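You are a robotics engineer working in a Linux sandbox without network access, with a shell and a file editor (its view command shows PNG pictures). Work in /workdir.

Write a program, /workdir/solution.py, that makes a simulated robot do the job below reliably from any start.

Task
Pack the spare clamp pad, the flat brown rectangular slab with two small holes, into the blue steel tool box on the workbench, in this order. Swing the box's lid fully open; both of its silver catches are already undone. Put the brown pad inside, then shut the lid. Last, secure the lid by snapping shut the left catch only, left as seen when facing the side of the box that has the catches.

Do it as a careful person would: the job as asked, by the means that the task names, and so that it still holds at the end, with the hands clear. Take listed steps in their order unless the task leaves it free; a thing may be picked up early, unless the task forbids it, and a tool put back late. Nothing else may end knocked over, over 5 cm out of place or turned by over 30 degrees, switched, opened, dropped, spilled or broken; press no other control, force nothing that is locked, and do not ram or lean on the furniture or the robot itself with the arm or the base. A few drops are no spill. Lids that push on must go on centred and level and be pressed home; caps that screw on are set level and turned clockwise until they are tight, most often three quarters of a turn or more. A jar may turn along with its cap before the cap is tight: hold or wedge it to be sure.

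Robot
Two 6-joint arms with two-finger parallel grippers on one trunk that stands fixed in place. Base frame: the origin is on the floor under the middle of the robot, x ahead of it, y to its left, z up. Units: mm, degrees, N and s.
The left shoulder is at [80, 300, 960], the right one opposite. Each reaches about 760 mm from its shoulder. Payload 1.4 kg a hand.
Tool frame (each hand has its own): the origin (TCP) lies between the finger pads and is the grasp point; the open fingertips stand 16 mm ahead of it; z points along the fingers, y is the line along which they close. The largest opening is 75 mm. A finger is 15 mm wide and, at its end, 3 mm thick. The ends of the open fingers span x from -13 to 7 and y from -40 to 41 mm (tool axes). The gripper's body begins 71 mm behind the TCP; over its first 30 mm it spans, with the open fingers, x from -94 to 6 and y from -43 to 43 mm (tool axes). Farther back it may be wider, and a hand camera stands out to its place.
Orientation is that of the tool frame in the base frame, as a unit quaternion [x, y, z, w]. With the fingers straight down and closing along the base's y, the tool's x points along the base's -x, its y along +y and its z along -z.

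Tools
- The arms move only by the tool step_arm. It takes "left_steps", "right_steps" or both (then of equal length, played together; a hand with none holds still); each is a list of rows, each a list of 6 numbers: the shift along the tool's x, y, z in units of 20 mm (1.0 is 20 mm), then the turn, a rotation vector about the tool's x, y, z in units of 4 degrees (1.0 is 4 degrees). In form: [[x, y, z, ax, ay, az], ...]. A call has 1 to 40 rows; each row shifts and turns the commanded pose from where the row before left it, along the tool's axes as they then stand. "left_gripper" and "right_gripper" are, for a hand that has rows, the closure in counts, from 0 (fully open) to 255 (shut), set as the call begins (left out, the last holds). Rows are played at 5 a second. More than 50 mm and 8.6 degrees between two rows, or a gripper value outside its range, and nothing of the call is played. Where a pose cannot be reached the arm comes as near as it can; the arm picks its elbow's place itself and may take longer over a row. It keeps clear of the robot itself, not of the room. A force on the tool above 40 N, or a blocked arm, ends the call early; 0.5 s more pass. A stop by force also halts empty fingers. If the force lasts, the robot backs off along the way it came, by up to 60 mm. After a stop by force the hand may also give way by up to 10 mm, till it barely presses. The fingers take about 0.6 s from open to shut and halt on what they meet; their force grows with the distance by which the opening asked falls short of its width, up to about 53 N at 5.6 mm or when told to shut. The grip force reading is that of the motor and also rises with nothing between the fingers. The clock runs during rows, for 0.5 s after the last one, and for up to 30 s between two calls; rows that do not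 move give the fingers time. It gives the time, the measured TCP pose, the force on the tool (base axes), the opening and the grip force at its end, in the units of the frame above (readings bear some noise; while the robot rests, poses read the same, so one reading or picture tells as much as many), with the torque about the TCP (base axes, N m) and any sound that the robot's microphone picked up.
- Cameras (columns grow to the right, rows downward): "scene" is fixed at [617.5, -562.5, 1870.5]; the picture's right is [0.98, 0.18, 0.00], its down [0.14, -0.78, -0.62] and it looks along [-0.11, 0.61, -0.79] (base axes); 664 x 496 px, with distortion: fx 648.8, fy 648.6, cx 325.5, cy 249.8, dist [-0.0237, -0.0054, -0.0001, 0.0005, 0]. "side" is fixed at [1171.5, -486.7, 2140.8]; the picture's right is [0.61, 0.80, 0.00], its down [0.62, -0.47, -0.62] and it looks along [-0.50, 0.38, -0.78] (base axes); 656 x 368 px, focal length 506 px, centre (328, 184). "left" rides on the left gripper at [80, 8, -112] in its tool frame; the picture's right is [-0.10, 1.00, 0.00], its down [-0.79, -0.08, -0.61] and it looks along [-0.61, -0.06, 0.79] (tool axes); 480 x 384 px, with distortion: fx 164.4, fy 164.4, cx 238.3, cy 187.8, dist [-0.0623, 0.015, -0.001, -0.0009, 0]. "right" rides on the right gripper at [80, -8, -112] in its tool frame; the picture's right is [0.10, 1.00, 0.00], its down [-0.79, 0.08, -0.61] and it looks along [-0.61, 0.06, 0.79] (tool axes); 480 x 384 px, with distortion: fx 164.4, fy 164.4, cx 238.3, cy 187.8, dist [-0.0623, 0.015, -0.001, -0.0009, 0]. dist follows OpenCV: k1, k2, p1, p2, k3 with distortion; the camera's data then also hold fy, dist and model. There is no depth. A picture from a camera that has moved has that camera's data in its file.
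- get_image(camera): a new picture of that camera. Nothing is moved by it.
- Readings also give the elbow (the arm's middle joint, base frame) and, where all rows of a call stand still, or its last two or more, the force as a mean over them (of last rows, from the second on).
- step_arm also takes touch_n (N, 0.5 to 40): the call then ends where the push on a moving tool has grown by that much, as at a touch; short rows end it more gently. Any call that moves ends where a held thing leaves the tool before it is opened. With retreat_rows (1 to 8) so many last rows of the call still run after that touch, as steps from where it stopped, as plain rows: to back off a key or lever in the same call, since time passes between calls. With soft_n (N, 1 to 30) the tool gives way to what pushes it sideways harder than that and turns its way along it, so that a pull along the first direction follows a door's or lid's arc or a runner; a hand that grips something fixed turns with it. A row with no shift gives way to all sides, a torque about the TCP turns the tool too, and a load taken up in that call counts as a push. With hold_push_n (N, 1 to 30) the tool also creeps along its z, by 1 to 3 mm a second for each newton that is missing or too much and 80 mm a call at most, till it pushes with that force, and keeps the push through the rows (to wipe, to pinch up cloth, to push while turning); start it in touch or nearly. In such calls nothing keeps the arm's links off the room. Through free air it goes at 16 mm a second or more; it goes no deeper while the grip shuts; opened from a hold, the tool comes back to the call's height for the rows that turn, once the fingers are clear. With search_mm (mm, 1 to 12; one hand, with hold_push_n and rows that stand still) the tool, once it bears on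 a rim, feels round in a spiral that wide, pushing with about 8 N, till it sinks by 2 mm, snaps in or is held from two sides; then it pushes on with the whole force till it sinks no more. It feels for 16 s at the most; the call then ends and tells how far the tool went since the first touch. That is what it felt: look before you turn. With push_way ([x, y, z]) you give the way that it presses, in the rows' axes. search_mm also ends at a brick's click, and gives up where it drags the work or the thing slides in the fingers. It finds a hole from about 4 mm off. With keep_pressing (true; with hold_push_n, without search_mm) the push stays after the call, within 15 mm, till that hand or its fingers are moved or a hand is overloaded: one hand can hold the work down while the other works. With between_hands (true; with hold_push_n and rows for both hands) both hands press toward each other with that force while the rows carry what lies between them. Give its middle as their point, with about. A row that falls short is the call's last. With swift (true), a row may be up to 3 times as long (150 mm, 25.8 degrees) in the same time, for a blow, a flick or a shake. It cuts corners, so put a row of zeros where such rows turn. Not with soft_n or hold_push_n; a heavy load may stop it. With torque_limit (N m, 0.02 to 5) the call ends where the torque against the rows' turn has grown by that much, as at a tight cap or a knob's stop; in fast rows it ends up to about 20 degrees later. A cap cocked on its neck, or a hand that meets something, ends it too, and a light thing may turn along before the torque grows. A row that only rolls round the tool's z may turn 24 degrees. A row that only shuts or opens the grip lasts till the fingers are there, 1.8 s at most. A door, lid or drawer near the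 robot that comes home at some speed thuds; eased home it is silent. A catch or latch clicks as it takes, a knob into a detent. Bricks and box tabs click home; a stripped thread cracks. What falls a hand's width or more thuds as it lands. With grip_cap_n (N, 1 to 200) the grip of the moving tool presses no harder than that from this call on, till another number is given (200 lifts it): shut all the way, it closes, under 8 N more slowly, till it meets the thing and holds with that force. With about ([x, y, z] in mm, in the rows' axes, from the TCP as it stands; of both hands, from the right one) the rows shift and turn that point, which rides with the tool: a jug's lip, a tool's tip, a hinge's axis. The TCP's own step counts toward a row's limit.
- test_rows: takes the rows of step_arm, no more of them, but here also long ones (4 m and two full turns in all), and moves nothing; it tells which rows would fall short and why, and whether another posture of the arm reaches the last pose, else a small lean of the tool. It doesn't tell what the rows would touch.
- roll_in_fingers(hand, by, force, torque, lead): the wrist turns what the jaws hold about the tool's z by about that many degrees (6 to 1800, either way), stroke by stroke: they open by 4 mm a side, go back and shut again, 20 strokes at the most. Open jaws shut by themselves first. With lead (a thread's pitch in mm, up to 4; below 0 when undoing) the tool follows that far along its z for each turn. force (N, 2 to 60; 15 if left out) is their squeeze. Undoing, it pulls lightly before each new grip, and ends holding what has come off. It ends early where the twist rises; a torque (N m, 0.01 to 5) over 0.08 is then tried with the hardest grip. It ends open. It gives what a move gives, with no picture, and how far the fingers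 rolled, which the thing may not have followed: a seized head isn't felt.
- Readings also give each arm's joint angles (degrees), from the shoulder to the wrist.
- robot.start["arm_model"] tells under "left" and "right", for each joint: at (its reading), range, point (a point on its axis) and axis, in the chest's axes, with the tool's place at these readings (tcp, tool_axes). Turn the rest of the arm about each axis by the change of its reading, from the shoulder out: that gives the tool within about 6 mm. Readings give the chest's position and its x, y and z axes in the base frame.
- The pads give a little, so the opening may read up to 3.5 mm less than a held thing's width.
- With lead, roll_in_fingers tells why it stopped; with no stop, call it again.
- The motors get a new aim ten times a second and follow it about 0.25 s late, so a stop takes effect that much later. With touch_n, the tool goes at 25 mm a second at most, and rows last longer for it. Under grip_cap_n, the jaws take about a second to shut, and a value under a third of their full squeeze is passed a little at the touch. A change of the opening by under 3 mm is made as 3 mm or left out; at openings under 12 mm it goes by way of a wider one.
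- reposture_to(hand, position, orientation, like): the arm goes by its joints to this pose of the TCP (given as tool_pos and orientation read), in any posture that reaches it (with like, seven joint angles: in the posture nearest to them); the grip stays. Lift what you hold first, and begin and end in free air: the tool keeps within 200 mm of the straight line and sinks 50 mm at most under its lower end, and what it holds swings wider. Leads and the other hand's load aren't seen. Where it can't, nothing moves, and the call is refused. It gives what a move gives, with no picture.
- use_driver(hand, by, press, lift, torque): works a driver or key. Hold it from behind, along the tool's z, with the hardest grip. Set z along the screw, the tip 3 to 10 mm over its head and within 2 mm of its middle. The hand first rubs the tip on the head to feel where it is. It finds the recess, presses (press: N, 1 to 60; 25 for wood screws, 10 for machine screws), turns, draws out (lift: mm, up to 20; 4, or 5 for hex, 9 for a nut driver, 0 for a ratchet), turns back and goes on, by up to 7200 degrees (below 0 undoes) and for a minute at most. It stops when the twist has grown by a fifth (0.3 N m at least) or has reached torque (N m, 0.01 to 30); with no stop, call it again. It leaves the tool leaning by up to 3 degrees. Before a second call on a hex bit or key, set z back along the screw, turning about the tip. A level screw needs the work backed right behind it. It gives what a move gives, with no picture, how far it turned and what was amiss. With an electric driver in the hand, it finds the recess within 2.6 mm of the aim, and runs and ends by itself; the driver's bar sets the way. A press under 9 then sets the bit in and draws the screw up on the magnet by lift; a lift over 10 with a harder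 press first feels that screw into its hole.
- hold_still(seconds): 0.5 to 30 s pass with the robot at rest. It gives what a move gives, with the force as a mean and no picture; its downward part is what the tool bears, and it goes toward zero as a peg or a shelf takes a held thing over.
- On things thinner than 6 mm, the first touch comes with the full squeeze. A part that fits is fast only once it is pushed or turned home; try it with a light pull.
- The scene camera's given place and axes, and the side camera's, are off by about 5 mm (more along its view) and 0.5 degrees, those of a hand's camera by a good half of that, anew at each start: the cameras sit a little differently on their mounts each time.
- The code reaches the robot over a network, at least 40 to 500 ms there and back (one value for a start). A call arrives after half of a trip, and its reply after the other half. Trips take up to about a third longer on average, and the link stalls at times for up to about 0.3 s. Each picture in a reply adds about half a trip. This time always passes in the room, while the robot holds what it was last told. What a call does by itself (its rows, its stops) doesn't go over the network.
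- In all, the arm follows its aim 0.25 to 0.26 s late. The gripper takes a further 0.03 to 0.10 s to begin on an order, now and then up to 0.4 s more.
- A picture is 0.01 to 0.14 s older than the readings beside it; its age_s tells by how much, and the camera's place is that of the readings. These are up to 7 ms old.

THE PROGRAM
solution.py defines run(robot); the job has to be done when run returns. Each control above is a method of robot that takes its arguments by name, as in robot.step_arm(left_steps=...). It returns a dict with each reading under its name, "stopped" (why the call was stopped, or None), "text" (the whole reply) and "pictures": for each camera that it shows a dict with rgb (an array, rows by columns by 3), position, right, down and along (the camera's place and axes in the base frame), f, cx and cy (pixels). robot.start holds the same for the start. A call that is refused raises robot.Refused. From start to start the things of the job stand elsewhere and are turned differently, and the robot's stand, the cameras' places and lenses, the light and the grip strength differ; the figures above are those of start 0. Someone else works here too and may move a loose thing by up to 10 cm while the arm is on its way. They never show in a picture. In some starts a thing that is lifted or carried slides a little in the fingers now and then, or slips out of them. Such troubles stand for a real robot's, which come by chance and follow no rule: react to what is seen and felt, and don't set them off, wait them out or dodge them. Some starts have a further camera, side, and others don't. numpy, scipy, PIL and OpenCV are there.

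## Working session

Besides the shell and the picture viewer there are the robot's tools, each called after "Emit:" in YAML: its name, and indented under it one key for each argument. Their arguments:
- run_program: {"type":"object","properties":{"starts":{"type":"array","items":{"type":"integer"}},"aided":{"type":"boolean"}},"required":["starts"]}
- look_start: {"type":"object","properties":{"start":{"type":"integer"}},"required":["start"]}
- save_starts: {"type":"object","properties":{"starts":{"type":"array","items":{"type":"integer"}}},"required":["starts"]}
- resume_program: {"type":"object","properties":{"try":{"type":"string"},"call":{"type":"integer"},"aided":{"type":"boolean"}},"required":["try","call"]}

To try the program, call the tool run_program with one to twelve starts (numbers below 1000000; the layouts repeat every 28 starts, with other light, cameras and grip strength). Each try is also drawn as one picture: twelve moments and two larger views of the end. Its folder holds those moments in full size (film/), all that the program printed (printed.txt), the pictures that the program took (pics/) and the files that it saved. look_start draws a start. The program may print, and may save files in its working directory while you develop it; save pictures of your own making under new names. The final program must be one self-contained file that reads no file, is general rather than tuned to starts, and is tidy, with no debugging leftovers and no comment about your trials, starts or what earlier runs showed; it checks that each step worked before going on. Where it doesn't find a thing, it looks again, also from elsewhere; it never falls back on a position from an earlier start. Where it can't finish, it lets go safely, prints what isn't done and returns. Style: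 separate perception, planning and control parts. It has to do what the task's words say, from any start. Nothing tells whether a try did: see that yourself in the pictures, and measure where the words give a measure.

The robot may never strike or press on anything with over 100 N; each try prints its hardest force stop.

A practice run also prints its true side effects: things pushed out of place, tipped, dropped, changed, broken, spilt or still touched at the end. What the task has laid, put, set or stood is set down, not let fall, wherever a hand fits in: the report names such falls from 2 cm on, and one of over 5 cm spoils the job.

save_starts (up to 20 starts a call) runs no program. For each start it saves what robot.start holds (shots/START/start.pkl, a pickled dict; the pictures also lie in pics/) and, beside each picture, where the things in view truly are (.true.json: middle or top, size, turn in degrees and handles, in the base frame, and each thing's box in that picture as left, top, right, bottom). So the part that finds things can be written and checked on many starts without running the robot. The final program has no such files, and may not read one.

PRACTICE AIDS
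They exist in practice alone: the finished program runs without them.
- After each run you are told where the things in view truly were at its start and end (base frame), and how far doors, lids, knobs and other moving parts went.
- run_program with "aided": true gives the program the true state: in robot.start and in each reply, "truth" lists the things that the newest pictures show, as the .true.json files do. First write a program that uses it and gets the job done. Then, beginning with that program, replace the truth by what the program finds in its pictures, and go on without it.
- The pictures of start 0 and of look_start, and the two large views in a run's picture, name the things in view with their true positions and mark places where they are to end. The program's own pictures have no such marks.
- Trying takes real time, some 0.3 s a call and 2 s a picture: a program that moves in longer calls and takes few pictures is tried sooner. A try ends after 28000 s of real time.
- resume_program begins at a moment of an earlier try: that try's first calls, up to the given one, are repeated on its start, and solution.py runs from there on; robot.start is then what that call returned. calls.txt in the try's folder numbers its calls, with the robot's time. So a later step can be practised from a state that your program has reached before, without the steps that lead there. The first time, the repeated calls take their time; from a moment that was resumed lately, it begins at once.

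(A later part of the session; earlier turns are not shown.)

```bash
cd /workdir; cat src/b_perception.py
```

```text
# ======================================================================================
# Perception: pictures, colours and edges
# ======================================================================================

GAMMA = 2.2


class View:
    """One picture with its lens."""

    def __init__(self, camera, picture, gains):
        self.camera = camera
        rgb = (picture["rgb"] * gains).astype(np.float32)
        self.colours = cv2.GaussianBlur(rgb, (0, 0), 0.8)
        self.linear = cv2.GaussianBlur((rgb / 255) ** GAMMA, (0, 0), 0.6)
        self.size = np.array(rgb.shape[1::-1])
        axes = np.column_stack([picture["right"], picture["down"], picture["along"]])
        self.given_pose = make_pose(Rotation.from_matrix(axes), picture["position"])
        self.focal = np.array([picture["f"], picture.get("fy", picture["f"])], float)
        self.centre = np.array([picture["cx"], picture["cy"]], float)
        self.dist = np.array(picture.get("dist", np.zeros(5)), float)
        self.hidden = np.zeros(rgb.shape[:2], np.uint8)

    def project(self, points):
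        """Pixels of points given in the camera's frame."""
        x, y = np.moveaxis(points[..., :2] / np.maximum(points[..., 2:], 1.0), -1, 0)
        r2 = np.minimum(x * x + y * y, 0.5 * np.square(self.size / self.focal).sum())
        k1, k2, p1, p2, k3 = self.dist
        radial = 1 + r2 * (k1 + r2 * (k2 + r2 * k3))
        a, b = np.clip(x, -3, 3), np.clip(y, -3, 3)
        return np.stack([x * radial + 2 * p1 * a * b + p2 * (r2 + 2 * a * a),
                         y * radial + 2 * p2 * a * b + p1 * (r2 + 2 * b * b)], -1) * self.focal + self.centre

    def rays(self, pixels):
        """Directions in the camera's frame of a list of pixels."""
        matrix = np.array([[self.focal[0], 0, self.centre[0]], [0, self.focal[1], self.centre[1]], [0, 0, 1]])
        flat = cv2.undistortPoints(np.array(pixels, float).reshape(-1, 1, 2), matrix, self.dist).reshape(-1, 2)
        return np.c_[flat, np.ones(len(flat))]

    def shows(self, points, border=4):
        """Whether points in the camera's frame fall in the picture where no arm hides it."""
        pixels = self.project(points)
        inside = (points[..., 2] > 15) & (pixels >= border).all(-1) & (pixels < self.size - border).all(-1)
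        u, v = np.moveaxis(np.clip(pixels, 0, self.size - 1).round().astype(int), -1, 0)
        return inside & (self.hidden[v, u] == 0)

    def hide(self, points, margin):
        hull = cv2.convexHull(np.clip(self.project(points), -4000, 4000).astype(np.int32))
        cv2.fillConvexPoly(self.hidden, hull, 1)
        cv2.polylines(self.hidden, [hull], True, 1, 2 * margin + 1)


def sample(image, pixels):
    return cv2.remap(image, pixels.astype(np.float32), None, cv2.INTER_LINEAR, borderMode=cv2.BORDER_REPLICATE)


def warmth(colour):
    return (colour[..., 0] - colour[..., 2]) / (colour[..., 0] + colour[..., 2] + 20)


def white_balance(rgb):
    """Gains that make the floor grey: apart from blue paint, it is the coolest thing in the room."""
    colours = cv2.resize(rgb, None, fx=0.25, fy=0.25, interpolation=cv2.INTER_AREA).reshape(-1, 3).astype(float)
    colours = colours[(warmth(colours) > -0.16) & (colours.min(1) > 70) & (colours.max(1) < 240)]
    if len(colours) < 200:
        return np.ones(3)
    floor = colours[np.argsort(warmth(colours))[len(colours) // 12:len(colours) // 4]]
    return 1 / np.median(floor / floor.mean(1, keepdims=True), 0)


def blue(colour):
    return ramp(-warmth(colour), 0.08, 0.18)


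def darker(inside, outside):
    return ramp((outside.sum(-1) + 15) / (inside.sum(-1) + 15), 1.15, 1.4)


def box_outline(inside, outside):
    """Seen at a glancing angle, the paint mirrors the bench and looks dark grey rather than blue."""
    paint = np.maximum(blue(inside), ramp(warmth(inside), 0.04, 0) * darker(inside, outside))
    return paint * ramp(warmth(outside) - warmth(inside), 0.06, 0.14) * ramp(warmth(outside), -0.24, -0.16)


def box_crease(inside, outside):
    return blue(inside) * blue(outside)


def pad_outline(inside, outside):
    return ramp(warmth(inside), 0.0, 0.05) * np.maximum(darker(inside, outside), blue(outside))


def finger_outline(inside, outside):
    return ramp(inside.max(-1), 105, 85) * darker(inside, outside)


def find_edges(view, pixels, normals, reach, judge):
    """Search along each normal for the strongest edge whose colours suit the judge."""
    steps = np.arange(-reach - 5, reach + 5.01, 0.5)
    lines = pixels[:, None] + steps[:, None] * normals[:, None]
    sideways = (normals[:, ::-1] * [1, -1])[:, None]
    linear = sum(sample(view.linear, lines + k * sideways) for k in (-1.5, 0, 1.5)) / 3
    colour = 255 * linear ** (1 / GAMMA)

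    def at(profile, offset):
        return profile[:, 10 + offset:len(steps) - 10 + offset]

    slope = norm(at(linear, 1) - at(linear, -1))
    suits = np.maximum(judge(at(colour, -6), at(colour, 7)), judge(at(colour, -10), at(colour, 7)))
    peak = (slope[:, 1:-1] >= slope[:, :-2]) & (slope[:, 1:-1] > slope[:, 2:])
    score = (norm(at(colour, 3) - at(colour, -3)) * suits * (suits > 0.4))[:, 1:-1] * peak
    rows, best = np.arange(len(pixels)), score.argmax(1)
    a, b, c = (slope[rows, best + k] for k in range(3))
    found = score[rows, best] > 8
    offset = steps[11 + best] + 0.25 * (a - c) / np.minimum(a - 2 * b + c, -1e-9)
    return pixels + normals * np.where(found, offset, 0)[:, None], found


def spread_along(view, to_camera, curve, outward, spacing):
    """Evenly spaced visible points of a curve, with their outward normals in the picture."""
    points = apply(to_camera, curve)
    pixels = view.project(points)
    tangents = np.gradient(pixels, axis=0)
    lengths = norm(tangents) + 1e-9
    normals = tangents[:, ::-1] * [1, -1] / lengths[:, None]
    beyond = view.project(apply(to_camera, curve + outward)) - pixels
    normals *= np.where((beyond * normals).sum(1) < 0, -1, 1)[:, None]
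    shown = np.flatnonzero(view.shows(points))
    kept = shown[np.unique(np.cumsum(lengths[shown]) // spacing, return_index=True)[1]]
    return curve[kept], normals[kept]


# ======================================================================================
# Perception: what is known of the arms, the cameras and the things
# ======================================================================================

class World:
    """A Gaussian belief that every picture refines by fitting the shapes' edges.

    It covers the errors of the arms' readings and of the cameras' places as well as the
    poses of the things, so the hands come to know where they truly are.
    """

    SPREADS = {
        **{hand + part: spread for hand in SIDES for part, spread in [
            (" joints", [0.6, 0.6, 0.7, 2.5, 2.5, 3]), (" base", [7, 6, 5, 0.4, 0.6, 0.05]),
            (" mount", [2, 2, 3.5, 0.3, 0.3, 0.3])]},
        "scene mount": [4, 4, 12, 0.5, 0.5, 0.5], "side mount": [4, 4, 12, 0.5, 0.5, 0.5],
        "shake": [0.8, 0.8, 0.8, 0.15, 0.15, 0.15],
        "bench": [8], "box": [15, 15, 4, 4], "lid": [0.01], "pad": [10, 10, 0.1, 0.1, 0.1, 6]}

    def __init__(self):
        ends = np.cumsum([len(spread) for spread in self.SPREADS.values()])
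        self.index = {name: np.arange(end - len(spread), end)
                      for (name, spread), end in zip(self.SPREADS.items(), ends)}
        self.mean = np.zeros(ends[-1])
        self.mean[self.index["bench"]] = BENCH_HEIGHT
        self.cov = np.diag(np.concatenate(list(self.SPREADS.values())) ** 2)
        self.joints, self.opening = {}, {}
        self.catch = CATCH_OPEN
        self.pad_anchor = None
        self.pad_holder = None

    def get(self, name, state=None):
        return (self.mean if state is None else state)[self.index[name]]

    def reset(self, name, value, spread=None):
        index = self.index[name]
        self.mean[index] = value
        self.cov[index, :] = self.cov[:, index] = 0
        self.cov[index, index] = np.square(self.SPREADS[name] if spread is None else spread)

    def loosen(self, name, spread):
        self.cov[self.index[name], self.index[name]] += np.square(spread)

    def snapshot(self):
        return self.mean.copy(), self.cov.copy(), self.pad_anchor, self.pad_holder

    def restore(self, snapshot):
        self.mean[:], self.cov[:], self.pad_anchor, self.pad_holder = snapshot

    def place_pad(self, pose, holder=None, spread=None):
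        """Start anew on the pad, which lies at this pose or rides there in the holder's fingers."""
        self.pad_holder = holder
        self.pad_anchor = inv(self.tool(holder) if holder else shift(0, 0, self.bench())) @ pose
        self.reset("pad", 0, spread)

    def arm(self, hand, state=None):
        return Arm(hand, self.get(hand + " joints", state), self.get(hand + " base", state))

    def tool(self, hand, state=None):
        return self.arm(hand, state).tool(self.joints[hand])

    def camera(self, view, state=None):
        name = view.camera
        rough = self.tool(name, state) @ camera_mount(name) if name in SIDES else view.given_pose
        shake = self.get("shake", state) * (1 if name in SIDES else 0.1)
        return rough @ twist(self.get(name + " mount", state) + shake)

    def bench(self, state=None):
        return self.get("bench", state)[0]

    def box(self, state=None):
        """The box rests on its rear edge; its front may be propped up."""
        x, y, yaw, tilt = self.get("box", state)
        rear = shift(0, BODY.high[Y], 0)
        return shift(x, y, self.bench(state)) @ turn(Z, yaw) @ rear @ turn(X, -tilt) @ inv(rear)

    def lid_angle(self, state=None):
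        return self.get("lid", state)[0]

    def lid(self, state=None):
        return lid_frame(self.box(state), self.lid_angle(state))

    def pad(self, state=None):
        support = self.tool(self.pad_holder, state) if self.pad_holder else shift(0, 0, self.bench(state))
        return support @ self.pad_anchor @ twist(self.get("pad", state))

    def load(self, hand):
        return self.pad_anchor @ twist(self.get("pad")) if self.pad_holder == hand else None

    def balls(self, hand):
        return arm_balls(self.arm(hand), self.joints[hand], self.opening[hand])

    def catch_blocks(self):
        """The parts of the left catch, then those of the right one."""
        frames = catch_frame(self.box(), self.catch), catch_frame(self.box() @ MIRROR, CATCH_OPEN)
        return [part.at(frame) for frame in frames for part in CATCH_PARTS]

    def unobstructed(self, eye, points):
        """Whether no part of the box stands between the eye and each point."""
        box, lid = self.box(), self.lid()
        blocks = [wall.at(box) for wall in WALLS] + [part.at(lid) for part in (LID, TAB, HANDLE)]
        rays = points - eye
        first = np.min([block.entry(eye, rays) for block in blocks + self.catch_blocks()], 0)
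        return (1 - first) * norm(rays) < 1

    def hide_arms(self, view):
        """Mark the parts of a picture that the arms cover."""
        to_camera = inv(self.camera(view))
        ring = np.array([(np.cos(a), np.sin(a), 0) for a in np.arange(8) * np.pi / 4] + [(0, 0, 1), (0, 0, -1)])
        for hand in SIDES:
            if hand == view.camera:
                mount = to_camera @ self.tool(hand)
                finger = np.vstack([FINGER_BACK, FINGER_BLADE, [(9, 24, -62), (-70, 0, -62), (-70, 24, -66)]])
                for side in (-1, 1):
                    view.hide(apply(mount, (finger + [0, self.opening[hand] / 2, 0]) * [1, side, 1]), 3)
                view.hide(apply(mount, Block((-90, -44, -90), (6, 44, -60)).corners()), 3)
                view.hide(apply(mount, Block((-60, -30, -160), (-25, 30, -90)).corners()), 3)
            else:
                centres, radii = self.balls(hand)
                for centre, radius in zip(apply(to_camera, centres), radii):
                    if centre[Z] > radius + 5:
                        view.hide(centre + radius * ring, 1)

    def _to_camera(self, view, part, state):
        if part == "fingers":
            return inv(camera_mount(view.camera) @ twist(self.get(view.camera + " mount", state)))
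        return inv(self.camera(view, state)) @ {"box": self.box, "lid": self.lid, "pad": self.pad}[part](state)

    def _curves(self, view, part, to_camera):
        """The part's edges that face the camera, each with its outward direction and its judge."""
        if part == "fingers":
            opening = self.opening[view.camera]
            for side, (knots, out) in itertools.product((-1, 1), ((FINGER_BACK, 1), (FINGER_BLADE, -1))):
                if out > 0 or opening > 25:
                    curve = np.vstack([np.linspace(a, b, 8, endpoint=False) for a, b in zip(knots, knots[1:])])
                    yield (curve + [0, opening / 2, 0]) * [1, side, 1], [0, side * out, 0], finger_outline
            return
        shut = self.lid_angle() < 1
        block = {"box": BODY, "lid": LID, "pad": PAD}[part]
        eye = inv(to_camera)[:3, 3]
        for ends, normals in block.edges():
            facing = (normals @ (eye - ends[0]) > 0).sum()
            seam = part != "pad" and (ends[:, Z] == BODY.high[Z]).all()
            if facing == 0 or (facing == 2 and part == "pad") or (seam and (shut or (ends[:, Y] > 0).all())):
                continue
            judge = pad_outline if part == "pad" else box_outline if facing == 1 else box_crease
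            yield np.linspace(ends[0], ends[1], 200)[3:-3], normals.sum(0), judge

    def _match(self, view, part, reach):
        """Points on the part's edges with their normals, the edges found for them, and whether found."""
        to_camera = self._to_camera(view, part, self.mean)
        camera = self.camera(view)
        groups = {}
        for curve, outward, judge in self._curves(view, part, to_camera):
            if judge is not box_crease or reach <= 4:
                spacing = 5 if part in ("box", "lid") else 3
                groups.setdefault(judge, []).append(spread_along(view, to_camera, curve, outward, spacing))
        matches = [(np.zeros((0, 3)), np.zeros((0, 2)), np.zeros((0, 2)), np.zeros(0, bool))]
        for judge, pieces in groups.items():
            points, normals = map(np.concatenate, zip(*pieces))
            if part != "fingers" and len(points):
                keep = self.unobstructed(camera[:3, 3], apply(camera @ to_camera, points))
                if judge is box_outline:
                    beside = view.rays(view.project(apply(to_camera, points)) + 4 * normals) @ camera[:3, :3].T
                    for block in BODY.at(self.box()), LID.at(self.lid()), TAB.at(self.lid()):
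                        keep &= np.isinf(block.entry(camera[:3, 3], beside))
                points, normals = points[keep], normals[keep]
            if len(points):
                edges, found = find_edges(view, view.project(apply(to_camera, points)), normals, reach, judge)
                keep = found | (judge is not box_crease)
                matches.append((points[keep], normals[keep], edges[keep], found[keep]))
        return [np.concatenate(column) for column in zip(*matches)]

    def _misses(self, view, matches, state):
        return [((view.project(apply(self._to_camera(view, part, state), points)) - edges) * normals).sum(1)
                for part, (points, normals, edges, _) in matches.items()]

    def fit(self, view, parts, reach=8, needed=0.5):
        """Refine the belief from one picture. Where the edges disagree with it, it is left as it was."""
        self.reset("shake", 0)
        before, information = self.mean.copy(), inv(self.cov)
        names = [name for name in self.index if name.split()[0] in (view.camera, self.pad_holder) or " " not in name]
        free = np.concatenate([self.index[name] for name in names])
        for pixels in [r for r in (40, 26, 16, 10, 6) if r <= reach] + [4, 3]:
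            matches = {part: self._match(view, part, pixels) for part in parts}
            found = np.concatenate([match[3] for match in matches.values()])
            origin = self.mean.copy()
            miss = np.concatenate(self._misses(view, matches, origin))
            jacobian = np.zeros((len(miss), len(origin)))
            for i in free:
                nudged = origin + 1e-3 * (np.arange(len(origin)) == i)
                jacobian[:, i] = (np.concatenate(self._misses(view, matches, nudged)) - miss) / 1e-3
            for scale in pixels / np.array([1, 1.5, 2, 3, 4, 5]):
                left = miss + jacobian @ (self.mean - origin)
                weight = found / (1 + (left / scale) ** 2) ** 2 / max(scale, 1) ** 2
                hessian = information + jacobian.T @ (jacobian * weight[:, None])
                gradient = jacobian.T @ (weight * left) + information @ (self.mean - before)
                self.mean = self.mean - np.linalg.solve(hessian, gradient)
        by_part = [match[3] & (np.abs(miss) < 1.2)
                   for match, miss in zip(matches.values(), self._misses(view, matches, self.mean))]
        agree = np.concatenate(by_part)
        surprise = (self.mean - before) @ information @ (self.mean - before)
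        good = (agree.sum() >= max(14, needed * len(agree)) and surprise < 70
                and all(part.sum() >= 0.6 * needed * len(part) - 4 for part in by_part))
        trace("fit", self, view, parts, matches, agree, surprise, good)  # DEBUG
        if good:
            self.cov = inv(hessian)
        else:
            self.mean = before
        return good


# ======================================================================================
# Perception: finding things without a good guess
# ======================================================================================

def best_overlap(eye, rays, evidence, candidates):
    """Index and overlap of the list of blocks whose silhouette best covers the evidence on the rays."""
    scores = []
    for blocks in candidates:
        covered = np.isfinite(np.min([block.entry(eye, rays) for block in blocks], 0))
        scores.append((evidence * covered).sum() / (np.maximum(evidence, covered).sum() + 1))
    return int(np.argmax(scores)), max(scores)


def deep_blue(view):
    """Mask of the picture's strongly blue parts."""
    mask = (warmth(view.colours) < -0.11) & (view.colours[..., 2] > 1.12 * view.colours[..., 1])
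    return cv2.morphologyEx(mask.astype(np.uint8), cv2.MORPH_OPEN, np.ones((3, 3)))


def pixel_grid(view, low, high, step):
    """Pixels between two corners that no arm covers."""
    low, high = np.clip(low, 0, view.size).astype(int), np.clip(high, 0, view.size).astype(int)
    u, v = combinations(np.arange(low[0], high[0], step), np.arange(low[1], high[1], step))
    free = view.hidden[v, u] == 0
    return u[free], v[free]


def find_box(world, view):
    """Search a picture for the box, with its lid as last known, and put it into the belief."""
    _, labels, stats, centres = cv2.connectedComponentsWithStats(deep_blue(view))
    camera = world.camera(view)
    eye = camera[:3, 3]
    for label in 1 + np.argsort(-stats[1:, cv2.CC_STAT_AREA])[:3]:
        left, top, width, height, area = stats[label]
        ray = camera[:3, :3] @ view.rays([centres[label]])[0]
        u, v = pixel_grid(view, (left - 25, top - 25), (left + width + 25, top + height + 25), 2 + width // 60)
        if area < 800 or ray[Z] > -0.05 or len(u) == 0:
            continue
        rays, evidence = view.rays(np.c_[u, v]) @ camera[:3, :3].T, labels[v, u] == label
        guess = np.r_[(eye + ray * (world.bench() + 85 - eye[Z]) / ray[Z])[:2], world.get("box")[2]]
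        for mm, turns in (35, range(-90, 90, 15)), (18, (-8, 0, 8)), (9, (-4, 0, 4)), (4, (-2, 0, 2)):
            options = guess + np.column_stack(combinations((-mm, 0, mm), (-mm, 0, mm), turns))
            poses = shift(options[:, 0], options[:, 1], world.bench()) @ turn(Z, options[:, 2])
            shapes = [[BODY.at(pose), LID.at(lid_frame(pose, world.lid_angle()))] for pose in poses]
            best, overlap = best_overlap(eye, rays, evidence, shapes)
            guess = options[best]
        kept = world.snapshot()
        world.reset("box", np.r_[guess, 0])
        if overlap > 0.55 and world.fit(view, ("box", "lid"), reach=16, needed=0.6):
            return True
        world.restore(kept)
    return False


def catches_in_front(world, view):
    """Whether the shut box has its catches where the belief has them, judged by the long side in view."""
    box = inv(world.camera(view)) @ world.box()
    if abs(inv(box)[Y, 3]) < 250:
        return True
    front_in_view = inv(box)[Y, 3] < 0
    box = box if front_in_view else box @ turn(Z, 180)
    along, out = combinations(np.linspace(12, 56, 12), (-10, -20))
    fin = np.column_stack([np.full(len(out), -10), out, along])
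    points = np.vstack([apply(catch_frame(frame, CATCH_OPEN), fin) for frame in (box, box @ MIRROR)])
    shown = view.shows(points)
    silver = warmth(sample(view.colours, view.project(points)[None]))[0] > -0.13
    trace("silver", silver[shown].mean())  # DEBUG
    return (silver[shown].sum() > 0.3 * shown.sum()) == front_in_view


def measure_lid(world, view):
    """The lid's angle from the blue silhouette, or None where the picture doesn't show it."""
    camera, box = world.camera(view), world.box()
    angles = np.arange(0, 106, 4.0)
    swept = np.vstack([LID.at(frame).corners() for frame in lid_frame(box, angles)] + [BODY.at(box).corners()])
    pixels = view.project(apply(inv(camera), swept))
    u, v = pixel_grid(view, pixels.min(0), pixels.max(0), 3)
    if len(u) < 200:
        return None
    best, overlap = best_overlap(camera[:3, 3], view.rays(np.c_[u, v]) @ camera[:3, :3].T, deep_blue(view)[v, u],
                                 [[BODY.at(box), LID.at(frame)] for frame in lid_frame(box, angles)])
    return angles[best] if overlap > 0.6 else None


def measure_catch(world, view, box):
    """A catch's angle from where its silver shows against the blue wall, or None if it isn't seen."""
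    camera = world.camera(view)
    eye = camera[:3, 3]
    sweep = Block((-70, -27, -25), (22, 0, 64), box @ CATCH_PIVOT)
    pixels = view.project(apply(inv(camera), sweep.corners()))
    u, v = pixel_grid(view, pixels.min(0), pixels.max(0), 1)
    if len(u) < 100:
        return None
    rays = view.rays(np.c_[u, v]) @ camera[:3, :3].T
    keep = np.isfinite(sweep.entry(eye, rays)) & np.isfinite(SHUT_BOX.grown(-3).at(box).entry(eye, rays))
    if keep.sum() < 100:
        return None
    colours = view.colours[v[keep], u[keep]]
    silver = ramp(warmth(colours) - np.percentile(warmth(colours), 30), 0.08, 0.25)
    angles = np.arange(-6, 92, 2.0)
    best, overlap = best_overlap(eye, rays[keep], silver,
                                 [[part.at(frame) for part in CATCH_PARTS] for frame in catch_frame(box, angles)])
    trace("catch", view.camera, angles[best], overlap, keep.sum())  # DEBUG
    return angles[best] if overlap > 0.35 else None


def pad_evidence(view, pixels, seen, in_box):
    """Maps of how much each place looks like the pad's inside, its outline and its surroundings."""
    colours = sample(view.colours, pixels)
    tone, light = warmth(colours), colours.mean(-1)
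    if in_box:
        pad = ramp(tone, -0.04, 0.04)
        ground = 1 - pad
    else:
        wooden = seen * ramp(tone, 0.04, 0.08) * ramp(tone, 0.34, 0.28) * (colours[..., 0] > colours[..., 1])
        shade = light / (cv2.dilate((light * wooden).astype(np.float32), np.ones((41, 41))) + 1)
        pad = wooden * ramp(shade, 0.76, 0.64) * ramp(shade, 0.14, 0.28)
        ground = wooden * ramp(shade, 0.55, 0.7)
    step = cv2.morphologyEx(np.log(view.colours + 12), cv2.MORPH_GRADIENT, np.ones((3, 3))).max(-1)
    sharp = cv2.dilate(ramp(sample(step, pixels), 0.1, 0.25) * seen, np.ones((5, 5)))
    return [(seen * evidence).astype(np.float32) for evidence in (2 * pad - 1, 2 * sharp - 1, ground - pad)]


def find_pad(world, view, centre, span, height=0.0):
    """Search the level square around centre for the pad lying flat, and put it into the belief."""
    cell = 3.0
    camera = world.camera(view)
    ticks = np.arange(-span, span + 1, cell)
    x, y = np.meshgrid(centre[X] + ticks, centre[Y] + ticks)
    ground = np.stack([x, y, np.full(x.shape, world.bench() + height + 12)], -1)
    points = apply(inv(camera), ground)
    seen = view.shows(points, 1) & world.unobstructed(camera[:3, 3], ground)
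    if height:
        seen &= INSIDE.at(world.box()).distance(ground) == 0
    maps = pad_evidence(view, view.project(points), seen, in_box=height > 0)
    dx, dy = np.meshgrid(*[np.arange(-30, 31) * cell] * 2)
    yaws, scores = np.arange(0, 180, 7.5), []
    for yaw in yaws:
        gap = PAD.at(turn(Z, yaw)).distance(np.stack([dx, dy, 0 * dx], -1))
        zones = gap == 0, (gap > 0) & (gap < 4), (gap > 6) & (gap < 18)
        scores.append(sum(cv2.filter2D(evidence, -1, zone / zone.sum() / 3, borderType=cv2.BORDER_CONSTANT)
                          for evidence, zone in zip(maps, zones)))
    scores = np.array(scores)
    kept = world.snapshot()
    for _ in range(5):
        k, i, j = np.unravel_index(scores.argmax(), scores.shape)
        trace("pad candidate", view.camera, x[i, j], y[i, j], yaws[k], scores[k, i, j])  # DEBUG
        if scores[k, i, j] < 0.33:
            break
        world.place_pad(shift(x[i, j], y[i, j], world.bench() + height + PAD.high[Z]) @ turn(Z, yaws[k]))
        if world.fit(view, ("pad",), reach=10 if view.camera in SIDES else 6, needed=0.65):
            return True
        scores[:, np.hypot(x - x[i, j], y - y[i, j]) < 20] = 0
    world.restore(kept)
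    return False
```

```bash
cd /workdir; cat src/c_planning.py src/c_planning2.py
```

```text
# ======================================================================================
# Planning: clearance and ways through free air
# ======================================================================================

JOINT_MARGIN = 3.0
JOINT_LEVERS = np.array([9.0, 9, 7, 4, 3, 2])
FINGER_COUNT = len(finger_balls(0))


def other(hand):
    return "left" if hand == "right" else "right"


def rest_posture(hand):
    return Arm(hand).joints(shift(340, 400 * SIDES[hand], 1100) @ aim(0, 50))


class Room:
    """The obstacles round one arm as the belief has them; the fingers may meet those named in touching."""

    def __init__(self, world, hand, opening=None, load=None, lid_angle=None, touching=(), without=()):
        self.arm = world.arm(hand)
        self.opening = world.opening[hand] if opening is None else opening
        self.load = world.load(hand) if load is None else load
        self.touching = touching
        lid_angle = world.lid_angle() if lid_angle is None else lid_angle
        box, bench = world.box(), shift(0, 0, world.bench())
        elbow, _, wrist, tool = world.arm(other(hand)).frames(world.joints[other(hand)])
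        parts = {
            "bench": [BENCH.at(bench)],
            "body": [wall.at(box) for wall in WALLS] if lid_angle > 60 else [BODY.at(box)],
            "lid": [part.at(lid_frame(box, lid_angle)) for part in [LID, TAB, HANDLE] + STUDS],
            "catches": world.catch_blocks(),
            "pad": [PAD.at(world.pad())] if world.pad_anchor is not None and self.load is None else [],
            "trunk": TRUNK,
            "other arm": [GRIPPER.at(tool), HAND_CAMERA.at(tool), WRIST.at(wrist), FOREARM_BLOCK.at(elbow)]}
        self.parts = {name: blocks for name, blocks in parts.items() if name not in without}

    def gaps(self, joints):
        """For each posture, the room round the fingers and their load, and round the rest of the arm."""
        centres, radii = arm_balls(self.arm, joints, self.opening, self.load)
        number = np.arange(len(radii))
        front = (number < FINGER_COUNT) | (number >= len(radii) - (0 if self.load is None else len(PAD_BALLS)))
        gaps = np.full(centres.shape[:-1], 200.0)
        for name, blocks in self.parts.items():
            sizes = np.where(front & (name in self.touching), -200, radii)
            for block in blocks:
                gaps = np.minimum(gaps, block.distance(centres.reshape(-1, 3)).reshape(gaps.shape) - sizes)
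        return gaps[..., front].min(-1), gaps[..., radii > 10].min(-1)

    def cost(self, tools, tip_room=0.0):
        """How cramped each option is, given as a row of tool poses; infinite where it can't be done."""
        joints = self.arm.joints(tools)
        slack = joint_slack(joints).min(-1)
        cost = np.full(len(tools), np.inf)
        for chosen in np.array_split(np.flatnonzero(slack > JOINT_MARGIN), 1 + tools[..., 0, 0].size // 2000):
            if len(chosen):
                tips, arm = (gap.min(-1) for gap in self.gaps(joints[chosen]))
                cramped = 2 * ramp(arm, 25, 5) ** 2 + ramp(slack[chosen], 15, JOINT_MARGIN) ** 2
                cost[chosen] = np.where((tips > tip_room) & (arm > 5), cramped, np.inf)
        return cost

    def _rate_routes(self, corners):
        """Cost and least clearance of routes given by their corners in joint space."""
        shares = np.linspace(0, 1, 13)[:, None]
        legs = corners[:, :-1, None] * (1 - shares) + corners[:, 1:, None] * shares
        lengths = norm(np.diff(corners, axis=1) * JOINT_LEVERS)
        gaps = np.minimum(*self.gaps(legs))
        crowding = 6 * ramp(gaps, 45, 0) ** 2 + 20 * np.maximum(0, 4 - gaps)
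        return (lengths * (1 + crowding.mean(-1))).sum(1)

    def route(self, start, goal):
        """Postures from start to goal that keep well clear of everything, or None."""
        random = np.random.default_rng(0)
        lifts = [np.array([0, -back, fold, 0, 0, 0]) for back, fold in ((3, 0), (12, 0), (24, 0), (24, 22), (45, 35))]
        routes = np.array([[start, start + a, (start + a + goal + b) / 2, goal + b, goal] for a in lifts for b in lifts])
        needed = min(8, np.minimum(*self.gaps(np.array([start, goal]))).min() - 2)
        for attempt in range(40):
            routes[:, 1:-1] = np.clip(routes[:, 1:-1], JOINT_LOW + 6, JOINT_HIGH - 6)
            best = routes[self._rate_routes(routes).argmin()]
            path = np.vstack([np.linspace(a, b, 40)[1:] for a, b in zip(best, best[1:])])
            least = np.minimum(*self.gaps(path)).min()
            if least > 35 or (attempt >= 8 and least > needed):
                return path
            routes = np.repeat(best[None], 16, 0)
            routes[1:, 1:-1] += (random.normal(0, 1, (15, 3, 6)) * random.choice([0, 0, 25, 70], (15, 3, 1))
                                 / JOINT_LEVERS)
        return None


# ======================================================================================
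# Planning: where to look from, and how to work the lid and the catch
# ======================================================================================

FINGERTIP = shift(0, 0, 13)
LID_AJAR = 24.0


def cheapest(options, cost):
    return options[np.argmin(cost)] if np.isfinite(cost).any() else None


def viewpoint(world, hand, target, distance, bearing, elevation):
    """A tool pose from which the hand's camera looks at target from about that distance and direction."""
    more, aside, steeper, lean = combinations((-40, 0, 50, 100), np.arange(-60, 61, 15), (-20, -10, 0, 10),
                                              (5, 20, 35))
    yaw, pitch = bearing + aside, elevation + steeper
    tools = aim(yaw, pitch + lean)
    eyes = target - aim(yaw, pitch)[:, :3, Z] * (distance + more)[:, None]
    tools[:, :3, 3] = eyes - apply(tools, camera_mount(hand)[:3, 3])
    wish = (more / 70) ** 2 + (aside / 30) ** 2 + (steeper / 20) ** 2 + ((lean - 20) / 25) ** 2
    return cheapest(tools, Room(world, hand).cost(tools[:, None], tip_room=30) * 2 + wish)


def plan_tab_lift(world, hand):
    """The tool's orientation in the box's frame for lifting the lid with a fingertip under its tab."""
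    yaw, pitch, roll = combinations(np.arange(30, 91, 5), (-10, -5, 0, 5, 10), (-95, -85, -75, 75, 85, 95))
    options = aim(yaw, pitch, roll)
    cost = ((yaw - 65) / 40) ** 2 + (pitch / 15) ** 2 + ((np.abs(roll) - 90) / 25) ** 2
    for angle in 0, LID_AJAR:
        room = Room(world, hand, 0, lid_angle=angle, touching=["lid"], without=["other arm"])
        cost += room.cost(np.stack([under_tab(world, options, angle, away) for away in (0, 1)], 1))
    return cheapest(options, cost)


def under_tab(world, orientation, angle, away=0.0):
    """The tool with its tip under the tab of the lid at that angle; away moves it out from there."""
    tip = apply(lid_frame(np.eye(4), angle), (TAB.low[X] + 24, TAB.high[Y] - 8, TAB.low[Z] - 3))
    return world.box() @ shift(*tip.T) @ shift(-30 * away, -40 * away, 0) @ orientation @ inv(FINGERTIP)


def plan_lid_hold(world, hand):
    """The tool's pose in the lid's frame with the lid's left end loosely between the fingers."""
    radius, swing, way = combinations((120, 140, 160), np.arange(-30, 31, 10), (-90, 90))
    middle = (LID.low[Z] + LID.high[Z]) / 2
    options = shift(LID.low[X] + 10, HINGE[Y, 3] - radius, middle) @ aim(swing, 0, way)
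    cost = ((radius - 160) / 50) ** 2 + (swing / 30) ** 2
    for angle in np.linspace(2, LID_OPEN + 3, 7):
        tools = lid_frame(world.box(), angle) @ options
        room = Room(world, hand, 40, lid_angle=angle, touching=["lid", "body"], without=["other arm"])
        cost += room.cost(np.stack([tools, tools @ shift(0, 0, -55)], 1)) / 3
    return cheapest(options, cost)


def plan_catch_push(world, hand):
    """The tool's orientation in the box's frame for pushing the left catch round with a fingertip."""
    yaw, pitch, roll = combinations(np.arange(20, 91, 5), (-10, -5, 0, 5, 10), (-100, -85, -70, 70, 85, 100))
    options = aim(yaw, pitch, roll)
    tools = np.stack([behind_catch(world, options, angle, away)
                      for angle in (CATCH_OPEN + 12, CATCH_OPEN / 2, -10) for away in (0, 1)], 1)
    room = Room(world, hand, 0, touching=["catches"], without=["other arm"])
    return cheapest(options, room.cost(tools) + ((yaw - 60) / 25) ** 2 + ((pitch + 5) / 15) ** 2
                    + ((np.abs(roll) - 90) / 40) ** 2)


def behind_catch(world, orientation, angle, away=0.0):
    """The tool with its tip behind the fin of the catch at that angle; away moves it out from there."""
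    tip = apply(catch_frame(np.eye(4), angle), (CATCH_FIN.low[X] - 3, -11, 46))
    return world.box() @ shift(*tip.T) @ shift(-20 * away, -40 * away, 0) @ orientation @ inv(FINGERTIP)


# ======================================================================================
# Planning: getting the pad into the box
# ======================================================================================

HOVER = shift(0, 0, 45)
HALF_TURN = turn(Z, 180)


def pad_grasp(pitch, along):
    """The tool in the pad's frame: fingers across its width, their tips just above what it lies on."""
    tools = aim(0, pitch)
    return shift(along, 0, PAD.low[Z] + 2.5 - apply(tools, FINGER_END)[..., Z].min(-1)) @ tools


GRASP_PITCH, GRASP_ALONG = combinations((43, 50, 60, 75, 90, 105, 116), (-45, -22, 0, 22, 42))
GRASPS = pad_grasp(GRASP_PITCH, GRASP_ALONG)


def pad_overlap(world, pads):
    """How far the pad reaches under the box's front; negative where it lies clear of the box."""
    corners = apply(inv(world.box()) @ pads, PAD.corners())
    return np.minimum.reduce([corners[..., Y].max(-1) - BODY.low[Y], BODY.high[Y] - corners[..., Y].min(-1),
                              corners[..., X].max(-1) - BODY.low[X], BODY.high[X] - corners[..., X].min(-1)])


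def grasp_costs(world, hand, pads):
    """The cost of each grasp (last axis) on a pad at each pose, as given and turned end for end."""
    tools = (np.stack([pads, pads @ HALF_TURN], -3)[..., None, :, :] @ GRASPS).reshape(-1, 4, 4)
    cost = Room(world, hand, FULL_OPENING, without=["pad"]).cost(np.stack([tools, HOVER @ tools], 1))
    return cost.reshape(pads.shape[:-2] + (2, len(GRASPS))) + (GRASP_ALONG / 45) ** 2


def plan_stowing(world, hand, load):
    """The cost and the tool pose for laying the held pad on the box's floor as flat as the arm allows."""
    room, random = Room(world, hand, FULL_OPENING, load, without=["other arm"]), np.random.default_rng(0)
    low, high = np.array([-150, -50, -180, -35, -35]), np.array([60, 50, 180, 35, 35])

    def rate(options):
        x, y, yaw, pitch, roll = options.T
        pads = turn(Z, yaw) @ turn(Y, pitch) @ turn(X, roll)
        height = np.abs(pads[:, Z, :3]) @ PAD.high
        pads = shift(x, y, FLOOR_HEIGHT + height) @ pads
        tools = world.box() @ pads @ inv(load)
        joints = room.arm.joints(tools)
        slack = joint_slack(joints)
        wall_gap = (INSIDE.high[:2] - np.abs(apply(pads, PAD.corners())[..., :2])).min((1, 2))
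        cost = height - PAD.high[Z] + 6 * np.maximum(0, 5 - slack) + 0.08 * np.maximum(0, 20 - wall_gap) ** 2
        near = cost < 90
        cost[~near] += 1000
        if near.any():
            tips, arm = room.gaps(joints[near])
            cost[near] += 5 * np.maximum(0, -tips) + 0.03 * np.maximum(0, 22 - arm) ** 2 + 5 * np.maximum(0, 7 - arm)
        return cost, tools

    options = random.uniform(low, high, (20000, 5))
    options[:, 3:] *= random.uniform(0, 1, (len(options), 1))
    for spread in 0.8 ** np.arange(9):
        elite = options[np.argsort(rate(options)[0])[:25]]
        children = np.repeat(elite, 14, 0) + spread * random.normal(0, (12, 8, 10, 5, 5), (25 * 14, 5))
        options = np.vstack([elite, np.clip(children, low, high)])
    cost, tools = rate(options)
    return cost.min(), tools[cost.argmin()]


class PadPlanner:
    """Chooses the next move that brings the pad nearer to lying in the box.

    Only a low, outstretched grasp reaches the box's floor, and often only with one of the hands.
    So the pad may first have to be relaid where that hand can take it, or nudged till any hand can.
    """

    def __init__(self, world, is_bare_bench):
        self.world, self.is_bare_bench = world, is_bare_bench
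        low_grasps = np.flatnonzero((GRASP_PITCH <= 50) & (np.abs(GRASP_ALONG) < 30))
        costs = {hand: np.full(len(GRASPS), np.inf) for hand in SIDES}
        for hand, grasp in itertools.product(SIDES, low_grasps):
            costs[hand][grasp] = plan_stowing(world, hand, inv(GRASPS[grasp]))[0]
        least = min(cost.min() for cost in costs.values())
        self.stow_costs = {hand: np.where(cost < least + 7, (cost - least) / 4, np.inf)
                           for hand, cost in costs.items()}
        trace("stow costs", *[costs[hand][low_grasps] for hand in SIDES])  # DEBUG

    def _final_costs(self, pads):
        return np.min([(grasp_costs(self.world, hand, pads) + self.stow_costs[hand]).min((-1, -2))
                       for hand in SIDES], 0)

    def _spots(self):
        """Poses in front of the box at which the pad could lie."""
        x, y, yaw = combinations(np.arange(-130, -20, 25), np.arange(-335, -150, 30), np.arange(-90, 90, 15))
        box_x, box_y, box_yaw, _ = self.world.get("box")
        spots = shift(box_x, box_y, self.world.bench()) @ turn(Z, box_yaw) @ shift(x, y, PAD.high[Z]) @ turn(Z, yaw)
        return spots[(pad_overlap(self.world, spots) < -30) & self._on_bench(spots)]

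    def _on_bench(self, pads):
        x, y = combinations(np.linspace(-60, 60, 9), np.linspace(-40, 40, 5))
        return self.is_bare_bench(apply(pads, np.c_[x, y, np.full(len(x), PAD.low[Z])])).mean(-1) > 0.88

    @staticmethod
    def _distances(a, b):
        """How far apart each pad pose of a is from each of b, counting the travel of its ends."""
        aligned = np.abs(a[:, :3, X] @ b[:, :3, X].T).clip(0, 1)
        return norm(a[:, None, :3, 3] - b[None, :, :3, 3]) + 2 * np.degrees(np.arccos(aligned))

    def next_move(self):
        """One of ("stow", hand, grasp), ("relay", hand, grasp, spot), ("nudge", hand, tools), or None."""
        pad = self.world.pad()
        either_way = np.array([np.eye(4), HALF_TURN])[:, None] @ GRASPS
        here = {hand: grasp_costs(self.world, hand, pad) for hand in SIDES}
        hand = min(SIDES, key=lambda name: (here[name] + self.stow_costs[name]).min())
        grasp = cheapest(either_way.reshape(-1, 4, 4), (here[hand] + self.stow_costs[hand]).ravel())
        if grasp is not None:
            return "stow", hand, grasp
        spots = self._spots()
        finals = self._final_costs(spots) if len(spots) else np.zeros(0)
        trace("spots", len(spots), np.isfinite(finals).sum())  # DEBUG
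        if not np.isfinite(finals).any():
            return None

        def remoteness(pads):
            return (self._distances(pads, spots) / 100 + finals).min(1)

        worth = np.minimum(finals, 6 + remoteness(spots)) + self._distances(pad[None], spots)[0] / 300
        relays = []
        for hand in (name for name in SIDES if np.isfinite(here[name]).any()):
            cost = here[hand][:, None, None] + grasp_costs(self.world, hand, spots) + worth[:, None, None]
            way, spot, way_there, grasp = np.unravel_index(cost.argmin(), cost.shape)
            if np.isfinite(finals[spot]) or remoteness(spots)[spot] < remoteness(pad[None])[0] - 0.2:
                target = spots[spot] @ turn(Z, 180 * (way + way_there))
                relays.append((cost.min(), ("relay", hand, either_way[way, grasp], target)))
        moves = [move for move in relays if np.isfinite(move[0])] or self._nudges(pad, remoteness)
        return min(moves, key=lambda move: move[0])[1] if moves else None

    def _nudges(self, pad, remoteness):
        """For each hand the best push with a fingertip. Pushed square to a side, the pad turns about a fixed point."""
        gyration = 36.0
        contacts = [(PAD.high[Y], side, offset) for side in (90, 270) for offset in (-50, -28, -10, 10, 28, 50)]
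        contacts += [(PAD.high[X], side, offset) for side in (0, 180) for offset in (-20, -6, 6, 20)]
        tracks, outcomes = [], []
        for (half, side, offset), length in itertools.product(contacts, (14, 24, 38, 55, 75)):
            face = turn(Z, side) @ shift(-half, offset, 0)
            pivot = turn(Z, side) @ shift(0, -gyration ** 2 / offset, 0)
            turns = -np.degrees(np.linspace(0, length, 4) / (offset + gyration ** 2 / offset))
            pads = pad @ pivot @ turn(Z, turns) @ inv(pivot)
            tracks.append([pad @ face @ shift(-9, 0, 0), *(pads @ face)])
            outcomes.append(pads[-1])
        tracks, outcomes = np.array(tracks), np.array(outcomes)
        pinned = pad_overlap(self.world, pad) > 3
        fine = self._on_bench(outcomes) & (pad_overlap(self.world, outcomes) < 0)
        if pinned:
            fine = norm(outcomes[:, :3, 3] - pad[:3, 3]) < 20
        tracks, outcomes = tracks[fine], outcomes[fine]
        if not fine.any():
            return []
        graspable = np.min([grasp_costs(self.world, hand, outcomes).min((-1, -2)) for hand in SIDES], 0)
        worth = np.minimum(graspable, 5) + remoteness(outcomes)
        moves = []
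        for hand in SIDES:
            tools = pushing_tools(hand, tracks)
            room = Room(self.world, hand, 0, without=["pad"])
            cost = room.cost(tools.reshape(-1, *tools.shape[2:])[:, [0, 1, -1]]).reshape(tools.shape[:2]) + worth
            if np.isfinite(cost).any():
                moves.append((cost.min(), ("nudge", hand, tools[np.unravel_index(cost.argmin(), cost.shape)])))
        return moves


def pushing_tools(hand, tracks):
    """For several leans of the hand, the tool poses that lead its shut fingertips along each track.

    A track is a row of frames on the pad's side with x pointing into it; the first pose returned hovers above.
    """
    x, y, _ = tracks[0, 0, :3, 3] - shoulder(hand)[:3, 3]
    leans = [(aside, pitch, 0) for aside in (-35, 0, 35) for pitch in (50, 62, 75)] + [(0, 35, -80), (0, 35, 80)]
    options = []
    for aside, pitch, roll in leans:
        lean = aim(np.degrees(np.arctan2(y, x)) + aside, pitch, roll)
        outline = apply(lean, SHUT_FINGERTIPS)
        bottom = outline[:, Z].min()
        outline = outline[outline[:, Z] < bottom + 14] * [1, 1, 0]
        leading = outline[(tracks[..., :3, X] @ outline.T).argmax(-1)]
        tools = shift(*np.moveaxis(tracks[..., :3, 3] - leading + [0, 0, PAD.low[Z] + 4 - bottom], -1, 0)) @ lean
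        options.append(np.concatenate([HOVER @ tools[:, :1], tools], 1))
    return np.array(options)
```

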